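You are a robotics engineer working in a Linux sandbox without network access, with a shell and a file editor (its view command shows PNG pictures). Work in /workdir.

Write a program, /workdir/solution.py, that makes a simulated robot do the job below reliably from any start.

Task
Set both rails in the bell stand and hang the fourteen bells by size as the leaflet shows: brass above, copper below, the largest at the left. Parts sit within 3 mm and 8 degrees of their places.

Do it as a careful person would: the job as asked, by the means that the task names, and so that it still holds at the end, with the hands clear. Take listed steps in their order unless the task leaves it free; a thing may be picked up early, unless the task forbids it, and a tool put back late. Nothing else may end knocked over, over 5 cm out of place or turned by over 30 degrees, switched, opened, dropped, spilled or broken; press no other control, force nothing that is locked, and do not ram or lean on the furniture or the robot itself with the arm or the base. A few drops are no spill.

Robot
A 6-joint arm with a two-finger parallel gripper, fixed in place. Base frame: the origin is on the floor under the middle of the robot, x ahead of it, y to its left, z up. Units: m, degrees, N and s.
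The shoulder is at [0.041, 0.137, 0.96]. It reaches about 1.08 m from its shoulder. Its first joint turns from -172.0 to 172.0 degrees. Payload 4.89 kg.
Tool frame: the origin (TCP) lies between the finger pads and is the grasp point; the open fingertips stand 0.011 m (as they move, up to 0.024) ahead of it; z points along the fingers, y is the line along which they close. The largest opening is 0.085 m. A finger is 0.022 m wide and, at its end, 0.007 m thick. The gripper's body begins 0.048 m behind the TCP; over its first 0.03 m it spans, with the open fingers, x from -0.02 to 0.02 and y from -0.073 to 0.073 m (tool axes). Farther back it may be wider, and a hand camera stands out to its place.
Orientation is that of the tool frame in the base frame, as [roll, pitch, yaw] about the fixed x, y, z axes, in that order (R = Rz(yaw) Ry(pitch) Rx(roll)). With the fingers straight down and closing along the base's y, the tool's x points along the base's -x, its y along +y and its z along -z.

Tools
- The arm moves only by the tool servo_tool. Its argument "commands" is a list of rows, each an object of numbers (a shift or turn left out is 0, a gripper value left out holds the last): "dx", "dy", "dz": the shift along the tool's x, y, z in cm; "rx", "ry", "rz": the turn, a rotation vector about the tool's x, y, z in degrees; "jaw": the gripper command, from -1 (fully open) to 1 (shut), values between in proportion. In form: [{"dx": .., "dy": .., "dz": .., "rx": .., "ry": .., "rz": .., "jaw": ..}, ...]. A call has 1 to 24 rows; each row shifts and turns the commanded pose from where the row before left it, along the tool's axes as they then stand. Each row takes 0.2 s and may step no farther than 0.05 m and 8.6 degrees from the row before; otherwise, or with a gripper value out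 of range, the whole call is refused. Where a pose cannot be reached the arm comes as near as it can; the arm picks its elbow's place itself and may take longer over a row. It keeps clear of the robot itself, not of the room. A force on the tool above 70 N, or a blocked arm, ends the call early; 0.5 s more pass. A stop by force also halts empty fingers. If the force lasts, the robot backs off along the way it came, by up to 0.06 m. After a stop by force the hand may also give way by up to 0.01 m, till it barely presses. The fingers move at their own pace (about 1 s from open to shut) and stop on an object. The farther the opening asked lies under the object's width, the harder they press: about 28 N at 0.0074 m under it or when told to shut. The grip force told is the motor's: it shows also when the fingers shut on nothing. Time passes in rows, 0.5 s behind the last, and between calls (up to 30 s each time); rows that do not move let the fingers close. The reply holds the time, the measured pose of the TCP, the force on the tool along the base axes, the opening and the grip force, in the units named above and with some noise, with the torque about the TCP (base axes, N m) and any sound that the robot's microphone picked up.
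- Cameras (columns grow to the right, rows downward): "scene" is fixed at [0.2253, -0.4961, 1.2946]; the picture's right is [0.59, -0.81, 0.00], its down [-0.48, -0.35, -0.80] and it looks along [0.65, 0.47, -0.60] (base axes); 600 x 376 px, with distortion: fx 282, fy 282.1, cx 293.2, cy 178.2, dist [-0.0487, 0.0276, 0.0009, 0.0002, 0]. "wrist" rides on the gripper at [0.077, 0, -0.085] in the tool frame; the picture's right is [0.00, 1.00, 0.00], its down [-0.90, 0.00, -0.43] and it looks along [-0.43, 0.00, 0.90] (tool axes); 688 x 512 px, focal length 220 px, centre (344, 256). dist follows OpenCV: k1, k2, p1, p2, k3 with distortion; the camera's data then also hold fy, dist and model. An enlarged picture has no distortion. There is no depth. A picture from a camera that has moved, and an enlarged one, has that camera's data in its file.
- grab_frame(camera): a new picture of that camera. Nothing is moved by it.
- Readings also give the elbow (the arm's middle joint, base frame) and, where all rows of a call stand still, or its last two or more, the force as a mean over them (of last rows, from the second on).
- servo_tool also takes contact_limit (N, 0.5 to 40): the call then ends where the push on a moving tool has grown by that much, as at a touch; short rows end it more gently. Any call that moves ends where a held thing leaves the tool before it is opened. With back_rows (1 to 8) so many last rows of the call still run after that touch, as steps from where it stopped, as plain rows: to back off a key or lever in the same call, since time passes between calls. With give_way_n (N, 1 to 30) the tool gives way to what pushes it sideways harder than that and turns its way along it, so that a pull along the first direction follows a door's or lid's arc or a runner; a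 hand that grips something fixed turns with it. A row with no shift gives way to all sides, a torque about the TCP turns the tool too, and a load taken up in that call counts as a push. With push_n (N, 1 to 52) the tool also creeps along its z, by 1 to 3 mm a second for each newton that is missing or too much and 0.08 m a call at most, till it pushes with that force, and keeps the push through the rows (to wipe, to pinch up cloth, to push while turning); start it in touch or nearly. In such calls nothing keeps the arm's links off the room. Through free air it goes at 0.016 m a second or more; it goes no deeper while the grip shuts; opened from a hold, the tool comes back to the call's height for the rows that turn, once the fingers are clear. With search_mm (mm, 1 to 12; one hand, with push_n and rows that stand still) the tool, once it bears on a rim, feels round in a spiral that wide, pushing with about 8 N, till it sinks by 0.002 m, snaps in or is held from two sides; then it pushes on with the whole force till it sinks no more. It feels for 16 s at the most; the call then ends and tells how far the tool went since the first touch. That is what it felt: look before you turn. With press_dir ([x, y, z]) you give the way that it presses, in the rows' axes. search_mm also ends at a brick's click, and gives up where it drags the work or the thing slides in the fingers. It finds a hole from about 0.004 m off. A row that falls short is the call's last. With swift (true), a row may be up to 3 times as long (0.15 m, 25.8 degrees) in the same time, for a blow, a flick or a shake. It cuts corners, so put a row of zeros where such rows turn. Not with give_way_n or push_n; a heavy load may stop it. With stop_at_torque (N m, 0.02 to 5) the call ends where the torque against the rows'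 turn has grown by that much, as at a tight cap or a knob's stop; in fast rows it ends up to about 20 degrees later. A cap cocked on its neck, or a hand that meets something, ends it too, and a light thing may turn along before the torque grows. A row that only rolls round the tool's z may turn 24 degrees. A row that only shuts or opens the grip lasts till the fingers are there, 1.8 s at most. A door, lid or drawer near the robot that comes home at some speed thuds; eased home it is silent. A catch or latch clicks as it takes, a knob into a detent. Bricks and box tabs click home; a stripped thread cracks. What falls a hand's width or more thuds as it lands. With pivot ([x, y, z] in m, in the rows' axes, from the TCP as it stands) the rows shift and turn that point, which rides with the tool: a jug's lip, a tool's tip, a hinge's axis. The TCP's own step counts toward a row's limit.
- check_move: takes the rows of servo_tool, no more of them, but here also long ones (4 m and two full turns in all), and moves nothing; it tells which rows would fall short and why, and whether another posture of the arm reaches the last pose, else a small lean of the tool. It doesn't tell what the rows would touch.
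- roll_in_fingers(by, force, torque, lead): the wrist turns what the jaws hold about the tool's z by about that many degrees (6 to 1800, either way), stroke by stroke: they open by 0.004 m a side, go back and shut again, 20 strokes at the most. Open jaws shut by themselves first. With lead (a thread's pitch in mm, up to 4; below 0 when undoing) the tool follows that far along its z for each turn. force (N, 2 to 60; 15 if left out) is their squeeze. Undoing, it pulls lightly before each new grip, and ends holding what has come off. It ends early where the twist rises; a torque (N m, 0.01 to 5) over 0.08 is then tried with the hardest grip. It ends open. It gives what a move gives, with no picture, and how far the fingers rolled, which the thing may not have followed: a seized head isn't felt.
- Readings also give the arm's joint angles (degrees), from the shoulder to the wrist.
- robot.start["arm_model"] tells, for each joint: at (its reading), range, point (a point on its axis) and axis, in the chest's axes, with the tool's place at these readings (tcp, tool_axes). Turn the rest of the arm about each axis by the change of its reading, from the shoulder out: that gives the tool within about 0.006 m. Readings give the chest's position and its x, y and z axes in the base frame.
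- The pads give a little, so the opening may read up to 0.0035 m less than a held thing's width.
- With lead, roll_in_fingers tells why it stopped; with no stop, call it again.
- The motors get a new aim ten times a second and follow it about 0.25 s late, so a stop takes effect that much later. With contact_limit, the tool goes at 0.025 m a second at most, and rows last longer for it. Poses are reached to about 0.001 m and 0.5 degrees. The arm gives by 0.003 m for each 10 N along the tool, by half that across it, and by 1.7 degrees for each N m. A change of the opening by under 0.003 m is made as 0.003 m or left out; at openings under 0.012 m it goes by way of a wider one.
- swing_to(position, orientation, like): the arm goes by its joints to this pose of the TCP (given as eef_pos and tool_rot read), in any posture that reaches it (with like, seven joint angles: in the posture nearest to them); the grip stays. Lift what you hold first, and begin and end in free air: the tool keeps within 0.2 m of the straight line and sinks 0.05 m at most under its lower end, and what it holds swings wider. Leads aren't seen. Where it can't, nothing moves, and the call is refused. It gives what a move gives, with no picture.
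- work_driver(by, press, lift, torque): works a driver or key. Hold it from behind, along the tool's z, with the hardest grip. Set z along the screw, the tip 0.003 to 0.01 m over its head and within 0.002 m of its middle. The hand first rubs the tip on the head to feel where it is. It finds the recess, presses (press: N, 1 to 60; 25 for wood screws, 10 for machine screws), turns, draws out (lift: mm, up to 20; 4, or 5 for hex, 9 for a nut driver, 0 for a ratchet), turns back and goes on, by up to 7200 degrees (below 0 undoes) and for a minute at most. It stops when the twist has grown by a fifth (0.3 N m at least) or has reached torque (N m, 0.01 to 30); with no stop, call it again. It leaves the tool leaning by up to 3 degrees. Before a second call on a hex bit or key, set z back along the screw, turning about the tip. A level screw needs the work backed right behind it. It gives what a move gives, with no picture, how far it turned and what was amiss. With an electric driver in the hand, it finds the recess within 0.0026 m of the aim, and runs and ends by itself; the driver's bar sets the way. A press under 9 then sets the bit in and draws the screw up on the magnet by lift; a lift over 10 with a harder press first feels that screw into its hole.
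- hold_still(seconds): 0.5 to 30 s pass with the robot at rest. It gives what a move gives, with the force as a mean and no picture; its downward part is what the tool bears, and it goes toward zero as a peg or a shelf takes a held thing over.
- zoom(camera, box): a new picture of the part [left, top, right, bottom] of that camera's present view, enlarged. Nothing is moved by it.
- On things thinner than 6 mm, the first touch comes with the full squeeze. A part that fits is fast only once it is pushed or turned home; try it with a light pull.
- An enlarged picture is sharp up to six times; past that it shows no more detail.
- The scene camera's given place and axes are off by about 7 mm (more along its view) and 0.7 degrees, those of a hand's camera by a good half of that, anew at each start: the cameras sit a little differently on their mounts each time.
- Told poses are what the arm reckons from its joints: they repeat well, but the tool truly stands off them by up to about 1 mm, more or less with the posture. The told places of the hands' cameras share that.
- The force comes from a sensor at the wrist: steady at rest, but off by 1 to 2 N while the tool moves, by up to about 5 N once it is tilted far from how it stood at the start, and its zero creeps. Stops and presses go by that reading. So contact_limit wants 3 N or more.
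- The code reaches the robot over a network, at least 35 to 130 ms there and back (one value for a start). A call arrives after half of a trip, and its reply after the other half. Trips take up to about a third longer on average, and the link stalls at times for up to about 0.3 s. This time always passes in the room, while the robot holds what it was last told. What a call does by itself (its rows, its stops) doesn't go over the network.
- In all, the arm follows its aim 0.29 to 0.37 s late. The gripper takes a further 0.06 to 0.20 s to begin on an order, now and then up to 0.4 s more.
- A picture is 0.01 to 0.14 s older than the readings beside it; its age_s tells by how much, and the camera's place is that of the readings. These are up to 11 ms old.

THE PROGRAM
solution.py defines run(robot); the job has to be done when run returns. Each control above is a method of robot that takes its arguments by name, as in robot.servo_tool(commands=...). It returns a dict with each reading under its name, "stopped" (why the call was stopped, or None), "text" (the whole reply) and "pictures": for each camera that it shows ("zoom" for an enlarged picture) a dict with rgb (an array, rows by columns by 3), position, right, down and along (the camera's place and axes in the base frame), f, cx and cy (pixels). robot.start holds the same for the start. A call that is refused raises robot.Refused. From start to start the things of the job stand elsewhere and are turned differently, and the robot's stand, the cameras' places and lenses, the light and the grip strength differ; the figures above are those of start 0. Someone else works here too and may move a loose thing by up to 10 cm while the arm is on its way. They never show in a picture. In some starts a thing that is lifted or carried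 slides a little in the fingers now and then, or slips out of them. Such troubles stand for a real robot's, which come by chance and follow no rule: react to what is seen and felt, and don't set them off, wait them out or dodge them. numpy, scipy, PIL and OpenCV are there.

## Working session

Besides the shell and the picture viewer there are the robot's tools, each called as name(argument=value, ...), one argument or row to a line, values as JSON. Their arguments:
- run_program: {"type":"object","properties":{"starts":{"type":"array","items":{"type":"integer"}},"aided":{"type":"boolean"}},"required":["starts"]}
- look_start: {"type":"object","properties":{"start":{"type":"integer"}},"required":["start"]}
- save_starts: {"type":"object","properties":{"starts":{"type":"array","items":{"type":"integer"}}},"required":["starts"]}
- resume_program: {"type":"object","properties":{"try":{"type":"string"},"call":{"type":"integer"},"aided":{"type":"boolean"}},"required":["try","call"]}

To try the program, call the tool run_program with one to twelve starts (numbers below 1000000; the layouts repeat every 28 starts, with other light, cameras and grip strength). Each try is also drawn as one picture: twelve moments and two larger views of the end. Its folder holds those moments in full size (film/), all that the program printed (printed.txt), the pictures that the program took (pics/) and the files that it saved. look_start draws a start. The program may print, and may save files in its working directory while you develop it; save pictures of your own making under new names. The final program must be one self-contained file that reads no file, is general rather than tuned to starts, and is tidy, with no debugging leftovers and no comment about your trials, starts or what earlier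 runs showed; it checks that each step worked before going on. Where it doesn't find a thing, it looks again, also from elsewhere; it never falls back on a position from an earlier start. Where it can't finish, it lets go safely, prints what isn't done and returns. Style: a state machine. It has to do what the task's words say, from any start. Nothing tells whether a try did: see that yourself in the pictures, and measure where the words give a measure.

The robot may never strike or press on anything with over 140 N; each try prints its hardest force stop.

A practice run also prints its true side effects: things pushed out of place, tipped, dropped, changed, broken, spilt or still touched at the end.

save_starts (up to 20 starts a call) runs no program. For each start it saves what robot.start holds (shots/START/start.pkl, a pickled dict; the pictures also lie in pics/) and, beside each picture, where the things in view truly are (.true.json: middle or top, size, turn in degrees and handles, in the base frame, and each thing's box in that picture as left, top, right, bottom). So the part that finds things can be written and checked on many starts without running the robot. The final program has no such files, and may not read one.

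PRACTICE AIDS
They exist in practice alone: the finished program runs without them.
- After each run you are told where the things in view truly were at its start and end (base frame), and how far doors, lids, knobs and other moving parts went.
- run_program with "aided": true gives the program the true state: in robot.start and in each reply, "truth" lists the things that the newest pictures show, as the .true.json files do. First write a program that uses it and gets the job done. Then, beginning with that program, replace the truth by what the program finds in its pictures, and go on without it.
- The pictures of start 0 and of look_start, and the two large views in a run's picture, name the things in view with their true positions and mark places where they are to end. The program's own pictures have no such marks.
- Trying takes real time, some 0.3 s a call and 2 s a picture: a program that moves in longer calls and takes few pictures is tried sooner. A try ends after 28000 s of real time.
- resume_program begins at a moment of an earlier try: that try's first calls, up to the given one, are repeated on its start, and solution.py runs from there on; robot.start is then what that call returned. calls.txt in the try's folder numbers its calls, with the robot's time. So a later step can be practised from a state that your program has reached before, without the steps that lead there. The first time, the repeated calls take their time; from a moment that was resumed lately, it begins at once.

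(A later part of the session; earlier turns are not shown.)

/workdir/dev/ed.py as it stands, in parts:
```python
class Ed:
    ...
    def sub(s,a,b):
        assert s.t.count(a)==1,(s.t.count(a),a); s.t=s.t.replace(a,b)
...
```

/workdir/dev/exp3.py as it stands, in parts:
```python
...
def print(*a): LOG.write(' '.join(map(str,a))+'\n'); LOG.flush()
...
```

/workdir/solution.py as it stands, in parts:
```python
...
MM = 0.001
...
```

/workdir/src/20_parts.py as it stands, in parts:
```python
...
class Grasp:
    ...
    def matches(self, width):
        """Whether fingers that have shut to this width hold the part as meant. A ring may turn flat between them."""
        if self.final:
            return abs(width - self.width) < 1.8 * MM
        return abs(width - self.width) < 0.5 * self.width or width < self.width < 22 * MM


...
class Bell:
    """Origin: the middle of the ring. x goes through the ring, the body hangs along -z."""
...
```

run_program(
  starts=[1023,1024,1025,1026,1027,1028,1029,1030,1031,1032,1033,1034],
)

```text
start 1023: the program ran to its end; ended at 832 s after 436 calls; force stops 0; side effects: none; picture: runs/029_start1023/film.png
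truly, at the start (base frame, m): bell stand middle [0.836, -0.097, 0.845], turned -92.0 degrees; hook rail middle [0.608, -0.114, 0.769], turned -92.0 degrees; hook rail middle [0.668, -0.116, 0.769], turned -92.0 degrees; brass cone bell middle [0.713, 0.313, 0.779], turned -89.0 degrees; brass cone bell middle [0.667, 0.185, 0.778], turned 37.0 degrees; brass cone bell middle [0.81, 0.312, 0.776], turned 94.0 degrees; brass cone bell middle [0.746, 0.19, 0.774], turned -16.0 degrees; brass cone bell middle [0.769, 0.254, 0.772], turned -89.0 degrees; brass cone bell middle [0.826, 0.2, 0.77], turned -89.0 degrees; brass cone bell middle [0.608, 0.331, 0.768], turned -62.0 degrees; copper cow bell middle [0.847, -0.533, 0.779], turned -53.0 degrees; copper cow bell middle [0.696, -0.396, 0.777], turned -91.0 degrees; copper cow bell middle [0.748, -0.439, 0.775], turned 82.0 degrees; copper cow bell middle [0.802, -0.468, 0.773], turned -90.0 degrees; copper cow bell middle [0.858, -0.413, 0.771], turned -90.0 degrees; copper cow bell middle [0.698, -0.517, 0.769], turned 157.0 degrees
truly, at the end (base frame, m): bell stand middle [0.836, -0.097, 0.845], turned -92.0 degrees; hook rail middle [0.804, -0.096, 0.836], turned -92.0 degrees; hook rail middle [0.869, -0.098, 0.936], turned -92.0 degrees; brass cone bell middle [0.866, 0.071, 0.902], turned -92.0 degrees; brass cone bell middle [0.865, 0.015, 0.904], turned -92.0 degrees; brass cone bell middle [0.863, -0.041, 0.906], turned 88.0 degrees; brass cone bell middle [0.861, -0.097, 0.908], turned 88.0 degrees; brass cone bell middle [0.859, -0.153, 0.91], turned -92.0 degrees; brass cone bell middle [0.858, -0.209, 0.912], turned 88.0 degrees; brass cone bell middle [0.856, -0.265, 0.914], turned -92.0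 degrees; copper cow bell middle [0.801, 0.071, 0.803], turned -90.0 degrees; copper cow bell middle [0.8, 0.016, 0.805], turned 87.0 degrees; copper cow bell middle [0.797, -0.04, 0.807], turned 86.0 degrees; copper cow bell middle [0.796, -0.096, 0.809], turned -93.0 degrees; copper cow bell middle [0.794, -0.152, 0.811], turned -93.0 degrees; copper cow bell middle [0.792, -0.208, 0.812], turned 87.0 degrees
brass bell 6 has slipped out of the fingers
copper bell 2 has slipped out of the fingers
Both rails are set and all fourteen bells hang.

start 1024: the program ran to its end; ended at 648 s after 369 calls; force stops 0; side effects: none; picture: runs/029_start1024/film.png
truly, at the start (base frame, m): bell stand middle [0.785, 0.04, 0.845], turned -90.0 degrees; hook rail middle [0.549, 0.031, 0.769], turned -90.0 degrees; hook rail middle [0.609, 0.031, 0.769], turned -90.0 degrees; brass cone bell middle [0.69, 0.456, 0.779], turned -71.0 degrees; brass cone bell middle [0.59, 0.338, 0.778], turned -86.0 degrees; brass cone bell middle [0.782, 0.43, 0.776], turned 149.0 degrees; brass cone bell middle [0.651, 0.328, 0.774], turned 99.0 degrees; brass cone bell middle [0.726, 0.392, 0.772], turned -86.0 degrees; brass cone bell middle [0.785, 0.34, 0.77], turned -86.0 degrees; brass cone bell middle [0.607, 0.463, 0.768], turned -108.0 degrees; copper cow bell middle [0.814, -0.371, 0.779], turned -89.0 degrees; copper cow bell middle [0.638, -0.293, 0.777], turned -111.0 degrees; copper cow bell middle [0.702, -0.257, 0.775], turned -89.0 degrees; copper cow bell middle [0.727, -0.32, 0.773], turned -178.0 degrees; copper cow bell middle [0.812, -0.261, 0.771], turned -89.0 degrees; copper cow bell middle [0.616, -0.348, 0.769], turned 11.0 degrees
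truly, at the end (base frame, m): bell stand middle [0.785, 0.04, 0.845], turned -90.0 degrees; hook rail middle [0.752, 0.04, 0.836], turned -90.0 degrees; hook rail middle [0.817, 0.04, 0.936], turned -90.0 degrees; brass cone bell middle [0.81, 0.208, 0.902], turned -89.0 degrees; brass cone bell middle [0.81, 0.152, 0.904], turned 90.0 degrees; brass cone bell middle [0.81, 0.096, 0.906], turned 90.0 degrees; brass cone bell middle [0.81, 0.04, 0.908], turned 89.0 degrees; brass cone bell middle [0.809, -0.016, 0.91], turned 90.0 degrees; brass cone bell middle [0.81, -0.072, 0.912], turned -90.0 degrees; brass cone bell middle [0.811, -0.128, 0.914], turned -91.0 degrees; copper cow bell middle [0.745, 0.208, 0.803], turned -91.0 degrees; copper cow bell middle [0.745, 0.152, 0.805], turned -90.0 degrees; copper cow bell middle [0.745, 0.096, 0.807], turned -90.0 degrees; copper cow bell middle [0.744, 0.04, 0.809], turned 89.0 degrees; copper cow bell middle [0.745, -0.015, 0.811], turned -90.0 degrees; copper cow bell middle [0.745, -0.072, 0.812], turned -90.0 degrees
Both rails are set and all fourteen bells hang.

start 1025: the program ran to its end; ended at 668 s after 358 calls; force stops 0; side effects: none; picture: runs/029_start1025/film.png
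truly, at the start (base frame, m): bell stand middle [0.842, 0.001, 0.845], turned -88.0 degrees; hook rail middle [0.605, 0.002, 0.769], turned -88.0 degrees; hook rail middle [0.665, 0.004, 0.769], turned -88.0 degrees; brass cone bell middle [0.694, 0.427, 0.779], turned 14.0 degrees; brass cone bell middle [0.638, 0.308, 0.778], turned -86.0 degrees; brass cone bell middle [0.843, 0.398, 0.776], turned 97.0 degrees; brass cone bell middle [0.724, 0.298, 0.774], turned -86.0 degrees; brass cone bell middle [0.775, 0.362, 0.772], turned -86.0 degrees; brass cone bell middle [0.81, 0.315, 0.77], turned -65.0 degrees; brass cone bell middle [0.63, 0.412, 0.768], turned -2.0 degrees; copper cow bell middle [0.835, -0.417, 0.779], turned -90.0 degrees; copper cow bell middle [0.64, -0.317, 0.777], turned -90.0 degrees; copper cow bell middle [0.754, -0.29, 0.775], turned -151.0 degrees; copper cow bell middle [0.78, -0.362, 0.773], turned -90.0 degrees; copper cow bell middle [0.835, -0.307, 0.771], turned -90.0 degrees; copper cow bell middle [0.64, -0.407, 0.769], turned -90.0 degrees
truly, at the end (base frame, m): bell stand middle [0.842, 0.001, 0.845], turned -88.0 degrees; hook rail middle [0.809, -0.001, 0.836], turned -88.0 degrees; hook rail middle [0.874, 0.002, 0.936], turned -88.0 degrees; brass cone bell middle [0.861, 0.17, 0.902], turned 91.0 degrees; brass cone bell middle [0.864, 0.114, 0.904], turned -89.0 degrees; brass cone bell middle [0.865, 0.058, 0.906], turned 91.0 degrees; brass cone bell middle [0.867, 0.002, 0.908], turned -89.0 degrees; brass cone bell middle [0.868, -0.054, 0.91], turned -90.0 degrees; brass cone bell middle [0.87, -0.11, 0.912], turned -89.0 degrees; brass cone bell middle [0.873, -0.166, 0.914], turned -88.0 degrees; copper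 cow bell middle [0.797, 0.167, 0.803], turned -88.0 degrees; copper cow bell middle [0.799, 0.111, 0.805], turned 91.0 degrees; copper cow bell middle [0.8, 0.055, 0.807], turned -90.0 degrees; copper cow bell middle [0.802, -0.001, 0.809], turned -89.0 degrees; copper cow bell middle [0.804, -0.057, 0.811], turned -89.0 degrees; copper cow bell middle [0.806, -0.113, 0.813], turned -88.0 degrees
Both rails are set and all fourteen bells hang.

start 1026: the program ran to its end; ended at 862 s after 463 calls; force stops 0; side effects: none; picture: runs/029_start1026/film.png
truly, at the start (base frame, m): bell stand middle [0.885, -0.057, 0.845], turned -86.0 degrees; hook rail middle [0.652, -0.069, 0.769], turned -89.0 degrees; hook rail middle [0.712, -0.068, 0.769], turned -89.0 degrees; brass cone bell middle [0.715, 0.332, 0.779], turned 74.0 degrees; brass cone bell middle [0.691, 0.251, 0.778], turned -93.0 degrees; brass cone bell middle [0.863, 0.34, 0.776], turned 178.0 degrees; brass cone bell middle [0.747, 0.242, 0.774], turned 7.0 degrees; brass cone bell middle [0.833, 0.289, 0.772], turned -93.0 degrees; brass cone bell middle [0.861, 0.23, 0.77], turned -149.0 degrees; brass cone bell middle [0.606, 0.356, 0.751], turned 0.0 degrees; copper cow bell middle [0.885, -0.466, 0.779], turned -86.0 degrees; copper cow bell middle [0.718, -0.387, 0.777], turned -16.0 degrees; copper cow bell middle [0.768, -0.358, 0.775], turned -86.0 degrees; copper cow bell middle [0.826, -0.414, 0.773], turned -86.0 degrees; copper cow bell middle [0.874, -0.372, 0.771], turned -140.0 degrees; copper cow bell middle [0.687, -0.454, 0.769], turned 25.0 degrees
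truly, at the end (base frame, m): bell stand middle [0.885, -0.057, 0.845], turned -86.0 degrees; hook rail middle [0.853, -0.06, 0.836], turned -86.0 degrees; hook rail middle [0.918, -0.054, 0.936], turned -86.0 degrees; brass cone bell middle [0.897, 0.113, 0.902], turned -86.0 degrees; brass cone bell middle [0.903, 0.057, 0.904], turned -87.0 degrees; brass cone bell middle [0.907, 0.001, 0.906], turned 94.0 degrees; brass cone bell middle [0.911, -0.055, 0.908], turned -86.0 degrees; brass cone bell middle [0.914, -0.111, 0.91], turned -85.0 degrees; brass cone bell middle [0.92, -0.166, 0.912], turned -85.0 degrees; brass cone bell middle [0.923, -0.222, 0.914], turned -87.0 degrees; copper cow bell middle [0.834, 0.107, 0.803], turned -86.0 degrees; copper cow bell middle [0.837, 0.051, 0.805], turned -86.0 degrees; copper cow bell middle [0.841, -0.005, 0.807], turned -85.0 degrees; copper cow bell middle [0.846, -0.061, 0.809], turned -86.0 degrees; copper cow bell middle [0.849, -0.117, 0.811], turned -87.0 degrees; copper cow bell middle [0.854, -0.172, 0.813], turned 94.0 degrees
copper bell 1 has slipped out of the fingers
copper bell 6 has slipped out of the fingers
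copper bell 6 has slipped out of the fingers
Both rails are set and all fourteen bells hang.

start 1027: the program ran to its end; ended at 677 s after 359 calls; force stops 0; side effects: none; picture: runs/029_start1027/film.png
truly, at the start (base frame, m): bell stand middle [0.79, 0.045, 0.845], turned -88.0 degrees; hook rail middle [0.562, 0.035, 0.769], turned -90.0 degrees; hook rail middle [0.622, 0.036, 0.769], turned -90.0 degrees; brass cone bell middle [0.675, 0.452, 0.779], turned -90.0 degrees; brass cone bell middle [0.59, 0.347, 0.778], turned -90.0 degrees; brass cone bell middle [0.857, 0.455, 0.77], turned -152.0 degrees; brass cone bell middle [0.67, 0.362, 0.774], turned 39.0 degrees; brass cone bell middle [0.73, 0.392, 0.772], turned -90.0 degrees; brass cone bell middle [0.77, 0.321, 0.77], turned -125.0 degrees; brass cone bell middle [0.561, 0.45, 0.768], turned 135.0 degrees; copper cow bell middle [0.781, -0.39, 0.779], turned -30.0 degrees; copper cow bell middle [0.611, -0.253, 0.777], turned -167.0 degrees; copper cow bell middle [0.703, -0.26, 0.775], turned -95.0 degrees; copper cow bell middle [0.752, -0.324, 0.773], turned -95.0 degrees; copper cow bell middle [0.812, -0.274, 0.771], turned -95.0 degrees; copper cow bell middle [0.641, -0.358, 0.769], turned -123.0 degrees
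truly, at the end (base frame, m): bell stand middle [0.789, 0.045, 0.845], turned -88.0 degrees; hook rail middle [0.757, 0.044, 0.836], turned -88.0 degrees; hook rail middle [0.822, 0.046, 0.936], turned -88.0 degrees; brass cone bell middle [0.809, 0.214, 0.902], turned 93.0 degrees; brass cone bell middle [0.811, 0.158, 0.904], turned 92.0 degrees; brass cone bell middle [0.812, 0.102, 0.906], turned -88.0 degrees; brass cone bell middle [0.814, 0.046, 0.908], turned 92.0 degrees; brass cone bell middle [0.816, -0.01, 0.91], turned -88.0 degrees; brass cone bell middle [0.817, -0.065, 0.912], turned -88.0 degrees; brass cone bell middle [0.82, -0.122, 0.914], turned 92.0 degrees; copper cow bell middle [0.744, 0.211, 0.803], turned -88.0 degrees; copper cow bell middle [0.746, 0.156, 0.805], turned -91.0 degrees; copper cow bell middle [0.747, 0.1, 0.807], turned -88.0 degrees; copper cow bell middle [0.748, 0.044, 0.809], turned -88.0 degrees; copper cow bell middle [0.751, -0.012, 0.811], turned -88.0 degrees; copper cow bell middle [0.753, -0.068, 0.813], turned -88.0 degrees
Both rails are set and all fourteen bells hang.

start 1028: the program ran to its end; ended at 641 s after 363 calls; force stops 0; side effects: none; picture: runs/029_start1028/film.png
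truly, at the start (base frame, m): bell stand middle [0.896, -0.018, 0.845], turned -90.0 degrees; hook rail middle [0.657, -0.021, 0.769], turned -87.0 degrees; hook rail middle [0.717, -0.017, 0.769], turned -87.0 degrees; brass cone bell middle [0.756, 0.388, 0.779], turned 40.0 degrees; brass cone bell middle [0.69, 0.297, 0.778], turned -90.0 degrees; brass cone bell middle [0.885, 0.397, 0.776], turned -90.0 degrees; brass cone bell middle [0.799, 0.283, 0.774], turned 133.0 degrees; brass cone bell middle [0.83, 0.342, 0.772], turned -90.0 degrees; brass cone bell middle [0.885, 0.287, 0.77], turned -90.0 degrees; brass cone bell middle [0.69, 0.387, 0.768], turned -90.0 degrees; copper cow bell middle [0.901, -0.377, 0.779], turned 0.0 degrees; copper cow bell middle [0.705, -0.327, 0.777], turned 2.0 degrees; copper cow bell middle [0.78, -0.331, 0.775], turned 35.0 degrees; copper cow bell middle [0.83, -0.362, 0.773], turned -90.0 degrees; copper cow bell middle [0.873, -0.293, 0.771], turned -108.0 degrees; copper cow bell middle [0.706, -0.419, 0.769], turned -139.0 degrees
truly, at the end (base frame, m): bell stand middle [0.895, -0.018, 0.845], turned -90.0 degrees; hook rail middle [0.862, -0.019, 0.836], turned -90.0 degrees; hook rail middle [0.927, -0.019, 0.936], turned -90.0 degrees; brass cone bell middle [0.919, 0.149, 0.902], turned 91.0 degrees; brass cone bell middle [0.919, 0.093, 0.904], turned -89.0 degrees; brass cone bell middle [0.919, 0.037, 0.906], turned -90.0 degrees; brass cone bell middle [0.92, -0.019, 0.908], turned -90.0 degrees; brass cone bell middle [0.92, -0.075, 0.91], turned -90.0 degrees; brass cone bell middle [0.92, -0.131, 0.912], turned -91.0 degrees; brass cone bell middle [0.922, -0.187, 0.914], turned -90.0 degrees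; copper cow bell middle [0.854, 0.149, 0.803], turned 88.0 degrees; copper cow bell middle [0.855, 0.093, 0.805], turned 90.0 degrees; copper cow bell middle [0.854, 0.037, 0.807], turned -89.0 degrees; copper cow bell middle [0.854, -0.019, 0.809], turned -91.0 degrees; copper cow bell middle [0.854, -0.075, 0.811], turned -85.0 degrees; copper cow bell middle [0.855, -0.131, 0.813], turned -92.0 degrees
Both rails are set and all fourteen bells hang.

start 1029: the program ran to its end; ended at 676 s after 357 calls; force stops 0; side effects: none; picture: runs/029_start1029/film.png
truly, at the start (base frame, m): bell stand middle [0.785, -0.06, 0.845], turned -90.0 degrees; hook rail middle [0.525, -0.08, 0.759], turned -95.0 degrees; hook rail middle [0.627, -0.052, 0.769], turned -95.0 degrees; brass cone bell middle [0.669, 0.364, 0.779], turned 87.0 degrees; brass cone bell middle [0.599, 0.245, 0.778], turned 40.0 degrees; brass cone bell middle [0.781, 0.366, 0.776], turned -168.0 degrees; brass cone bell middle [0.671, 0.27, 0.774], turned -32.0 degrees; brass cone bell middle [0.73, 0.293, 0.772], turned -91.0 degrees; brass cone bell middle [0.75, 0.231, 0.77], turned 173.0 degrees; brass cone bell middle [0.581, 0.321, 0.768], turned -118.0 degrees; copper cow bell middle [0.78, -0.471, 0.779], turned -92.0 degrees; copper cow bell middle [0.588, -0.365, 0.777], turned -92.0 degrees; copper cow bell middle [0.649, -0.376, 0.775], turned 126.0 degrees; copper cow bell middle [0.721, -0.436, 0.773], turned 8.0 degrees; copper cow bell middle [0.806, -0.382, 0.771], turned -90.0 degrees; copper cow bell middle [0.585, -0.455, 0.769], turned -92.0 degrees
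truly, at the end (base frame, m): bell stand middle [0.785, -0.06, 0.845], turned -90.0 degrees; hook rail middle [0.817, -0.06, 0.936], turned -90.0 degrees; hook rail middle [0.752, -0.06, 0.836], turned -90.0 degrees; brass cone bell middle [0.81, 0.108, 0.902], turned -89.0 degrees; brass cone bell middle [0.81, 0.052, 0.904], turned -89.0 degrees; brass cone bell middle [0.81, -0.004, 0.906], turned -90.0 degrees; brass cone bell middle [0.811, -0.06, 0.908], turned 89.0 degrees; brass cone bell middle [0.811, -0.116, 0.91], turned -90.0 degrees; brass cone bell middle [0.811, -0.172, 0.912], turned -90.0 degrees; brass cone bell middle [0.811, -0.228, 0.914], turned 90.0 degrees; copper cow bell middle [0.745, 0.108, 0.803], turned -91.0 degrees; copper cow bell middle [0.745, 0.052, 0.805], turned 90.0 degrees; copper cow bell middle [0.745, -0.004, 0.807], turned -90.0 degrees; copper cow bell middle [0.745, -0.06, 0.809], turned -90.0 degrees; copper cow bell middle [0.745, -0.116, 0.811], turned -90.0 degrees; copper cow bell middle [0.745, -0.172, 0.813], turned 91.0 degrees
Both rails are set and all fourteen bells hang.

start 1030: the program ran to its end; ended at 640 s after 352 calls; force stops 0; side effects: none; picture: runs/029_start1030/film.png
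truly, at the start (base frame, m): bell stand middle [0.892, 0.03, 0.845], turned -89.0 degrees; hook rail middle [0.64, 0.026, 0.769], turned -91.0 degrees; hook rail middle [0.7, 0.025, 0.769], turned -91.0 degrees; brass cone bell middle [0.761, 0.452, 0.779], turned -170.0 degrees; brass cone bell middle [0.69, 0.347, 0.778], turned -90.0 degrees; brass cone bell middle [0.847, 0.466, 0.776], turned -134.0 degrees; brass cone bell middle [0.775, 0.332, 0.774], turned -90.0 degrees; brass cone bell middle [0.83, 0.392, 0.772], turned -90.0 degrees; brass cone bell middle [0.885, 0.337, 0.77], turned -90.0 degrees; brass cone bell middle [0.69, 0.437, 0.768], turned -90.0 degrees; copper cow bell middle [0.885, -0.367, 0.779], turned -90.0 degrees; copper cow bell middle [0.696, -0.245, 0.777], turned -4.0 degrees; copper cow bell middle [0.775, -0.252, 0.775], turned -90.0 degrees; copper cow bell middle [0.83, -0.312, 0.773], turned -90.0 degrees; copper cow bell middle [0.885, -0.257, 0.771], turned -90.0 degrees; copper cow bell middle [0.694, -0.342, 0.769], turned 7.0 degrees
truly, at the end (base frame, m): bell stand middle [0.892, 0.03, 0.845], turned -89.0 degrees; hook rail middle [0.859, 0.03, 0.836], turned -89.0 degrees; hook rail middle [0.924, 0.031, 0.936], turned -89.0 degrees; brass cone bell middle [0.915, 0.199, 0.902], turned 93.0 degrees; brass cone bell middle [0.915, 0.143, 0.904], turned 91.0 degrees; brass cone bell middle [0.916, 0.087, 0.906], turned -91.0 degrees; brass cone bell middle [0.916, 0.031, 0.908], turned -91.0 degrees; brass cone bell middle [0.917, -0.025, 0.91], turned -90.0 degrees; brass cone bell middle [0.918, -0.081, 0.912], turned -89.0 degrees; brass cone bell middle [0.919, -0.137, 0.913], turned 91.0 degrees; copper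 cow bell middle [0.851, 0.197, 0.803], turned -89.0 degrees; copper cow bell middle [0.85, 0.142, 0.805], turned -92.0 degrees; copper cow bell middle [0.85, 0.086, 0.807], turned -87.0 degrees; copper cow bell middle [0.851, 0.03, 0.809], turned -87.0 degrees; copper cow bell middle [0.852, -0.026, 0.811], turned -88.0 degrees; copper cow bell middle [0.853, -0.082, 0.812], turned -89.0 degrees
Both rails are set and all fourteen bells hang.

start 1031: the program ran to its end; ended at 758 s after 417 calls; force stops 0; side effects: none; picture: runs/029_start1031/film.png
truly, at the start (base frame, m): bell stand middle [0.885, 0.083, 0.845], turned -89.0 degrees; hook rail middle [0.657, 0.094, 0.769], turned -89.0 degrees; hook rail middle [0.74, 0.041, 0.767], turned -85.0 degrees; brass cone bell middle [0.739, 0.507, 0.779], turned 98.0 degrees; brass cone bell middle [0.69, 0.397, 0.778], turned -90.0 degrees; brass cone bell middle [0.973, 0.499, 0.77], turned -116.0 degrees; brass cone bell middle [0.746, 0.391, 0.774], turned 6.0 degrees; brass cone bell middle [0.83, 0.442, 0.772], turned -90.0 degrees; brass cone bell middle [0.885, 0.387, 0.77], turned -90.0 degrees; brass cone bell middle [0.669, 0.521, 0.768], turned -129.0 degrees; copper cow bell middle [0.885, -0.317, 0.779], turned -90.0 degrees; copper cow bell middle [0.69, -0.217, 0.777], turned -90.0 degrees; copper cow bell middle [0.8, -0.209, 0.775], turned -22.0 degrees; copper cow bell middle [0.83, -0.262, 0.773], turned -90.0 degrees; copper cow bell middle [0.885, -0.207, 0.771], turned -90.0 degrees; copper cow bell middle [0.709, -0.282, 0.769], turned 154.0 degrees
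truly, at the end (base frame, m): bell stand middle [0.885, 0.083, 0.845], turned -89.0 degrees; hook rail middle [0.852, 0.083, 0.836], turned -89.0 degrees; hook rail middle [0.917, 0.084, 0.936], turned -89.0 degrees; brass cone bell middle [0.908, 0.252, 0.902], turned -91.0 degrees; brass cone bell middle [0.91, 0.196, 0.904], turned 90.0 degrees; brass cone bell middle [0.909, 0.14, 0.906], turned -90.0 degrees; brass cone bell middle [0.91, 0.084, 0.908], turned -90.0 degrees; brass cone bell middle [0.912, 0.028, 0.91], turned -90.0 degrees; brass cone bell middle [0.912, -0.028, 0.912], turned -87.0 degrees; brass cone bell middle [0.913, -0.084, 0.914], turned 91.0 degrees; copper cow bell middle [0.843, 0.251, 0.803], turned -89.0 degrees; copper cow bell middle [0.844, 0.195, 0.805], turned 90.0 degrees; copper cow bell middle [0.845, 0.139, 0.807], turned -90.0 degrees; copper cow bell middle [0.844, 0.084, 0.809], turned -89.0 degrees; copper cow bell middle [0.847, 0.027, 0.811], turned -89.0 degrees; copper cow bell middle [0.848, -0.029, 0.813], turned 91.0 degrees
copper bell 3 has slipped out of the fingers
Both rails are set and all fourteen bells hang.

start 1032: the program ran to its end; ended at 656 s after 354 calls; force stops 0; side effects: none; picture: runs/029_start1032/film.png
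truly, at the start (base frame, m): bell stand middle [0.941, -0.009, 0.845], turned -87.0 degrees; hook rail middle [0.702, 0.0, 0.769], turned -89.0 degrees; hook rail middle [0.762, 0.001, 0.769], turned -89.0 degrees; brass cone bell middle [0.841, 0.418, 0.779], turned 134.0 degrees; brass cone bell middle [0.736, 0.324, 0.778], turned 25.0 degrees; brass cone bell middle [1.017, 0.351, 0.77], turned 86.0 degrees; brass cone bell middle [0.832, 0.282, 0.774], turned 124.0 degrees; brass cone bell middle [0.905, 0.349, 0.772], turned -115.0 degrees; brass cone bell middle [0.925, 0.293, 0.77], turned -91.0 degrees; brass cone bell middle [0.71, 0.401, 0.768], turned 122.0 degrees; copper cow bell middle [0.923, -0.421, 0.779], turned -90.0 degrees; copper cow bell middle [0.727, -0.322, 0.777], turned -90.0 degrees; copper cow bell middle [0.812, -0.307, 0.775], turned -90.0 degrees; copper cow bell middle [0.855, -0.342, 0.773], turned 76.0 degrees; copper cow bell middle [0.933, -0.323, 0.771], turned -24.0 degrees; copper cow bell middle [0.706, -0.419, 0.769], turned -164.0 degrees
truly, at the end (base frame, m): bell stand middle [0.941, -0.009, 0.845], turned -87.0 degrees; hook rail middle [0.908, -0.01, 0.836], turned -87.0 degrees; hook rail middle [0.973, -0.008, 0.936], turned -87.0 degrees; brass cone bell middle [0.956, 0.16, 0.902], turned 93.0 degrees; brass cone bell middle [0.96, 0.104, 0.904], turned -87.0 degrees; brass cone bell middle [0.963, 0.048, 0.906], turned 93.0 degrees; brass cone bell middle [0.966, -0.008, 0.908], turned 93.0 degrees; brass cone bell middle [0.969, -0.064, 0.91], turned -86.0 degrees; brass cone bell middle [0.973, -0.12, 0.912], turned -87.0 degrees; brass cone bell middle [0.976, -0.176, 0.914], turned 93.0 degrees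; copper cow bell middle [0.892, 0.157, 0.803], turned -87.0 degrees; copper cow bell middle [0.895, 0.101, 0.805], turned 93.0 degrees; copper cow bell middle [0.897, 0.045, 0.807], turned -87.0 degrees; copper cow bell middle [0.901, -0.011, 0.809], turned 93.0 degrees; copper cow bell middle [0.903, -0.067, 0.811], turned -86.0 degrees; copper cow bell middle [0.907, -0.123, 0.812], turned 93.0 degrees
Both rails are set and all fourteen bells hang.

start 1033: the program ran to its end; ended at 671 s after 370 calls; force stops 0; side effects: none; picture: runs/029_start1033/film.png
truly, at the start (base frame, m): bell stand middle [0.935, 0.04, 0.845], turned -90.0 degrees; hook rail middle [0.717, 0.053, 0.769], turned -92.0 degrees; hook rail middle [0.777, 0.051, 0.769], turned -92.0 degrees; brass cone bell middle [0.825, 0.452, 0.779], turned -90.0 degrees; brass cone bell middle [0.74, 0.347, 0.778], turned -90.0 degrees; brass cone bell middle [1.004, 0.453, 0.77], turned 31.0 degrees; brass cone bell middle [0.801, 0.338, 0.774], turned -73.0 degrees; brass cone bell middle [0.879, 0.383, 0.772], turned 28.0 degrees; brass cone bell middle [0.935, 0.337, 0.77], turned -90.0 degrees; brass cone bell middle [0.762, 0.422, 0.768], turned 41.0 degrees; copper cow bell middle [0.941, -0.359, 0.779], turned -85.0 degrees; copper cow bell middle [0.724, -0.276, 0.777], turned 112.0 degrees; copper cow bell middle [0.794, -0.268, 0.775], turned -45.0 degrees; copper cow bell middle [0.867, -0.282, 0.773], turned 61.0 degrees; copper cow bell middle [0.913, -0.228, 0.771], turned -24.0 degrees; copper cow bell middle [0.746, -0.366, 0.769], turned -85.0 degrees
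truly, at the end (base frame, m): bell stand middle [0.935, 0.04, 0.845], turned -90.0 degrees; hook rail middle [0.902, 0.04, 0.836], turned -90.0 degrees; hook rail middle [0.967, 0.04, 0.936], turned -90.0 degrees; brass cone bell middle [0.96, 0.208, 0.902], turned -90.0 degrees; brass cone bell middle [0.959, 0.152, 0.904], turned 90.0 degrees; brass cone bell middle [0.959, 0.096, 0.906], turned -90.0 degrees; brass cone bell middle [0.961, 0.04, 0.908], turned -91.0 degrees; brass cone bell middle [0.96, -0.016, 0.91], turned 90.0 degrees; brass cone bell middle [0.96, -0.072, 0.912], turned -90.0 degrees; brass cone bell middle [0.96, -0.128, 0.913], turned -90.0 degrees; copper cow bell middle [0.895, 0.207, 0.803], turned -90.0 degrees; copper cow bell middle [0.896, 0.152, 0.805], turned 91.0 degrees; copper cow bell middle [0.894, 0.096, 0.807], turned -89.0 degrees; copper cow bell middle [0.894, 0.04, 0.809], turned 90.0 degrees; copper cow bell middle [0.895, -0.017, 0.811], turned -90.0 degrees; copper cow bell middle [0.894, -0.072, 0.812], turned -89.0 degrees
Both rails are set and all fourteen bells hang.

start 1034: the program ran to its end; ended at 805 s after 443 calls; force stops 0; side effects: none; picture: runs/029_start1034/film.png
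truly, at the start (base frame, m): bell stand middle [0.785, -0.06, 0.845], turned -92.0 degrees; hook rail middle [0.556, -0.068, 0.769], turned -90.0 degrees; hook rail middle [0.616, -0.069, 0.769], turned -90.0 degrees; brass cone bell middle [0.681, 0.364, 0.779], turned -92.0 degrees; brass cone bell middle [0.609, 0.277, 0.778], turned 164.0 degrees; brass cone bell middle [0.867, 0.343, 0.77], turned -125.0 degrees; brass cone bell middle [0.677, 0.244, 0.774], turned -92.0 degrees; brass cone bell middle [0.707, 0.305, 0.772], turned 90.0 degrees; brass cone bell middle [0.787, 0.245, 0.77], turned -92.0 degrees; brass cone bell middle [0.595, 0.352, 0.768], turned -92.0 degrees; copper cow bell middle [0.76, -0.479, 0.779], turned -144.0 degrees; copper cow bell middle [0.595, -0.378, 0.777], turned 169.0 degrees; copper cow bell middle [0.653, -0.373, 0.775], turned 116.0 degrees; copper cow bell middle [0.73, -0.412, 0.773], turned -90.0 degrees; copper cow bell middle [0.759, -0.35, 0.771], turned -39.0 degrees; copper cow bell middle [0.59, -0.457, 0.769], turned -90.0 degrees
truly, at the end (base frame, m): bell stand middle [0.785, -0.06, 0.845], turned -92.0 degrees; hook rail middle [0.753, -0.058, 0.836], turned -92.0 degrees; hook rail middle [0.818, -0.061, 0.936], turned -92.0 degrees; brass cone bell middle [0.815, 0.107, 0.902], turned 90.0 degrees; brass cone bell middle [0.814, 0.052, 0.904], turned 89.0 degrees; brass cone bell middle [0.812, -0.004, 0.906], turned -90.0 degrees; brass cone bell middle [0.81, -0.06, 0.908], turned -93.0 degrees; brass cone bell middle [0.809, -0.116, 0.91], turned 88.0 degrees; brass cone bell middle [0.807, -0.172, 0.912], turned -92.0 degrees; brass cone bell middle [0.806, -0.228, 0.914], turned -93.0 degrees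; copper cow bell middle [0.751, 0.11, 0.803], turned -93.0 degrees; copper cow bell middle [0.749, 0.054, 0.805], turned 89.0 degrees; copper cow bell middle [0.748, -0.002, 0.807], turned 88.0 degrees; copper cow bell middle [0.745, -0.058, 0.809], turned 89.0 degrees; copper cow bell middle [0.743, -0.114, 0.811], turned -91.0 degrees; copper cow bell middle [0.741, -0.17, 0.813], turned 90.0 degrees
copper bell 4 has slipped out of the fingers
copper bell 4 has slipped out of the fingers
Both rails are set and all fourteen bells hang.
```

```bash
cd /workdir && PYTHONPATH=dev python - <<'E'
from ed import Ed
with Ed('src/20_parts.py') as e:
    e.sub('or width < self.width < 22 * MM','or width < self.width <= 2 * (Bell.RING + Bell.WIRE)')
E
dev/build.sh final && cp solution.py dev/solution_final_a.py && sed -n 1,45p solution.py; awk 'length>120' solution.py; python -m pyflakes solution.py 2>&1 | head; grep -n "open(\|pickle\|truth\|print(\|import " solution.py; grep -n -i "start [0-9]\|trial\|run [0-9]\|debug\|todo" solution.py; python - <<'E'
import ast,re
src=open('/workdir/solution.py').read(); t=ast.parse(src)
names=[n.name for n in ast.walk(t) if isinstance(n,(ast.FunctionDef,ast.ClassDef))]+[x.id for n in ast.walk(t) if isinstance(n,ast.Assign) for tt in n.targets for x in ast.walk(tt) if isinstance(x,ast.Name) and x.id.isupper()]
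print('used once:',[n for n in set(names) if len(re.findall(r'\b'+n+r'\b',src,re.I))<2])
E
```

```text
2002 solution.py
"""Sets both rails in the bell stand and hangs the fourteen bells by size: brass above, copper below, largest left.

Things are found by fitting the outlines of their shapes to the edges in pictures of the wrist camera. Grasps and
ways are planned against the same shapes. The state machine, Job, is at the end of the file.
"""

import heapq
import itertools
from collections import Counter
from contextlib import suppress
from dataclasses import dataclass, replace
from enum import Enum, auto
from functools import cached_property, lru_cache

import cv2
import numpy as np
from numpy.linalg import inv as inverse
from scipy import ndimage
from scipy.optimize import linear_sum_assignment
from scipy.spatial.transform import Rotation

MM = 0.001
EX, EY, EZ = np.eye(3)


# ------------------------------------------------------------------ geometry

def unit(v):
    return v / (np.linalg.norm(v, axis=-1, keepdims=True) + 1e-12)


def turn(axis, degrees):
    return cv2.Rodrigues(np.radians(degrees) * np.asarray(axis, float))[0]


def frame(position=(0, 0, 0), axes=None):
    pose = np.eye(4)
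    pose[:3, 3] = position
    if axes is not None:
        pose[:3, :3] = axes
    return pose


def apply(pose, points):
    return np.asarray(points, float) @ pose[:3, :3].T + pose[:3, 3]
python3.13: No module named pyflakes
7:import heapq
8:import itertools
9:from collections import Counter
10:from contextlib import suppress
11:from dataclasses import dataclass, replace
12:from enum import Enum, auto
13:from functools import cached_property, lru_cache
15:import cv2
16:import numpy as np
17:from numpy.linalg import inv as inverse
18:from scipy import ndimage
19:from scipy.optimize import linear_sum_assignment
20:from scipy.spatial.transform import Rotation
1716:                print(f"{state.name}: {trouble}")
1777:        print(f"{self.part.name} {'is stuck' if self.arm.holding else 'has slipped out of the fingers'}")
1998:        print("Not done: " + ", ".join(undone) if undone else "Both rails are set and all fourteen bells hang.")
used once: []
```

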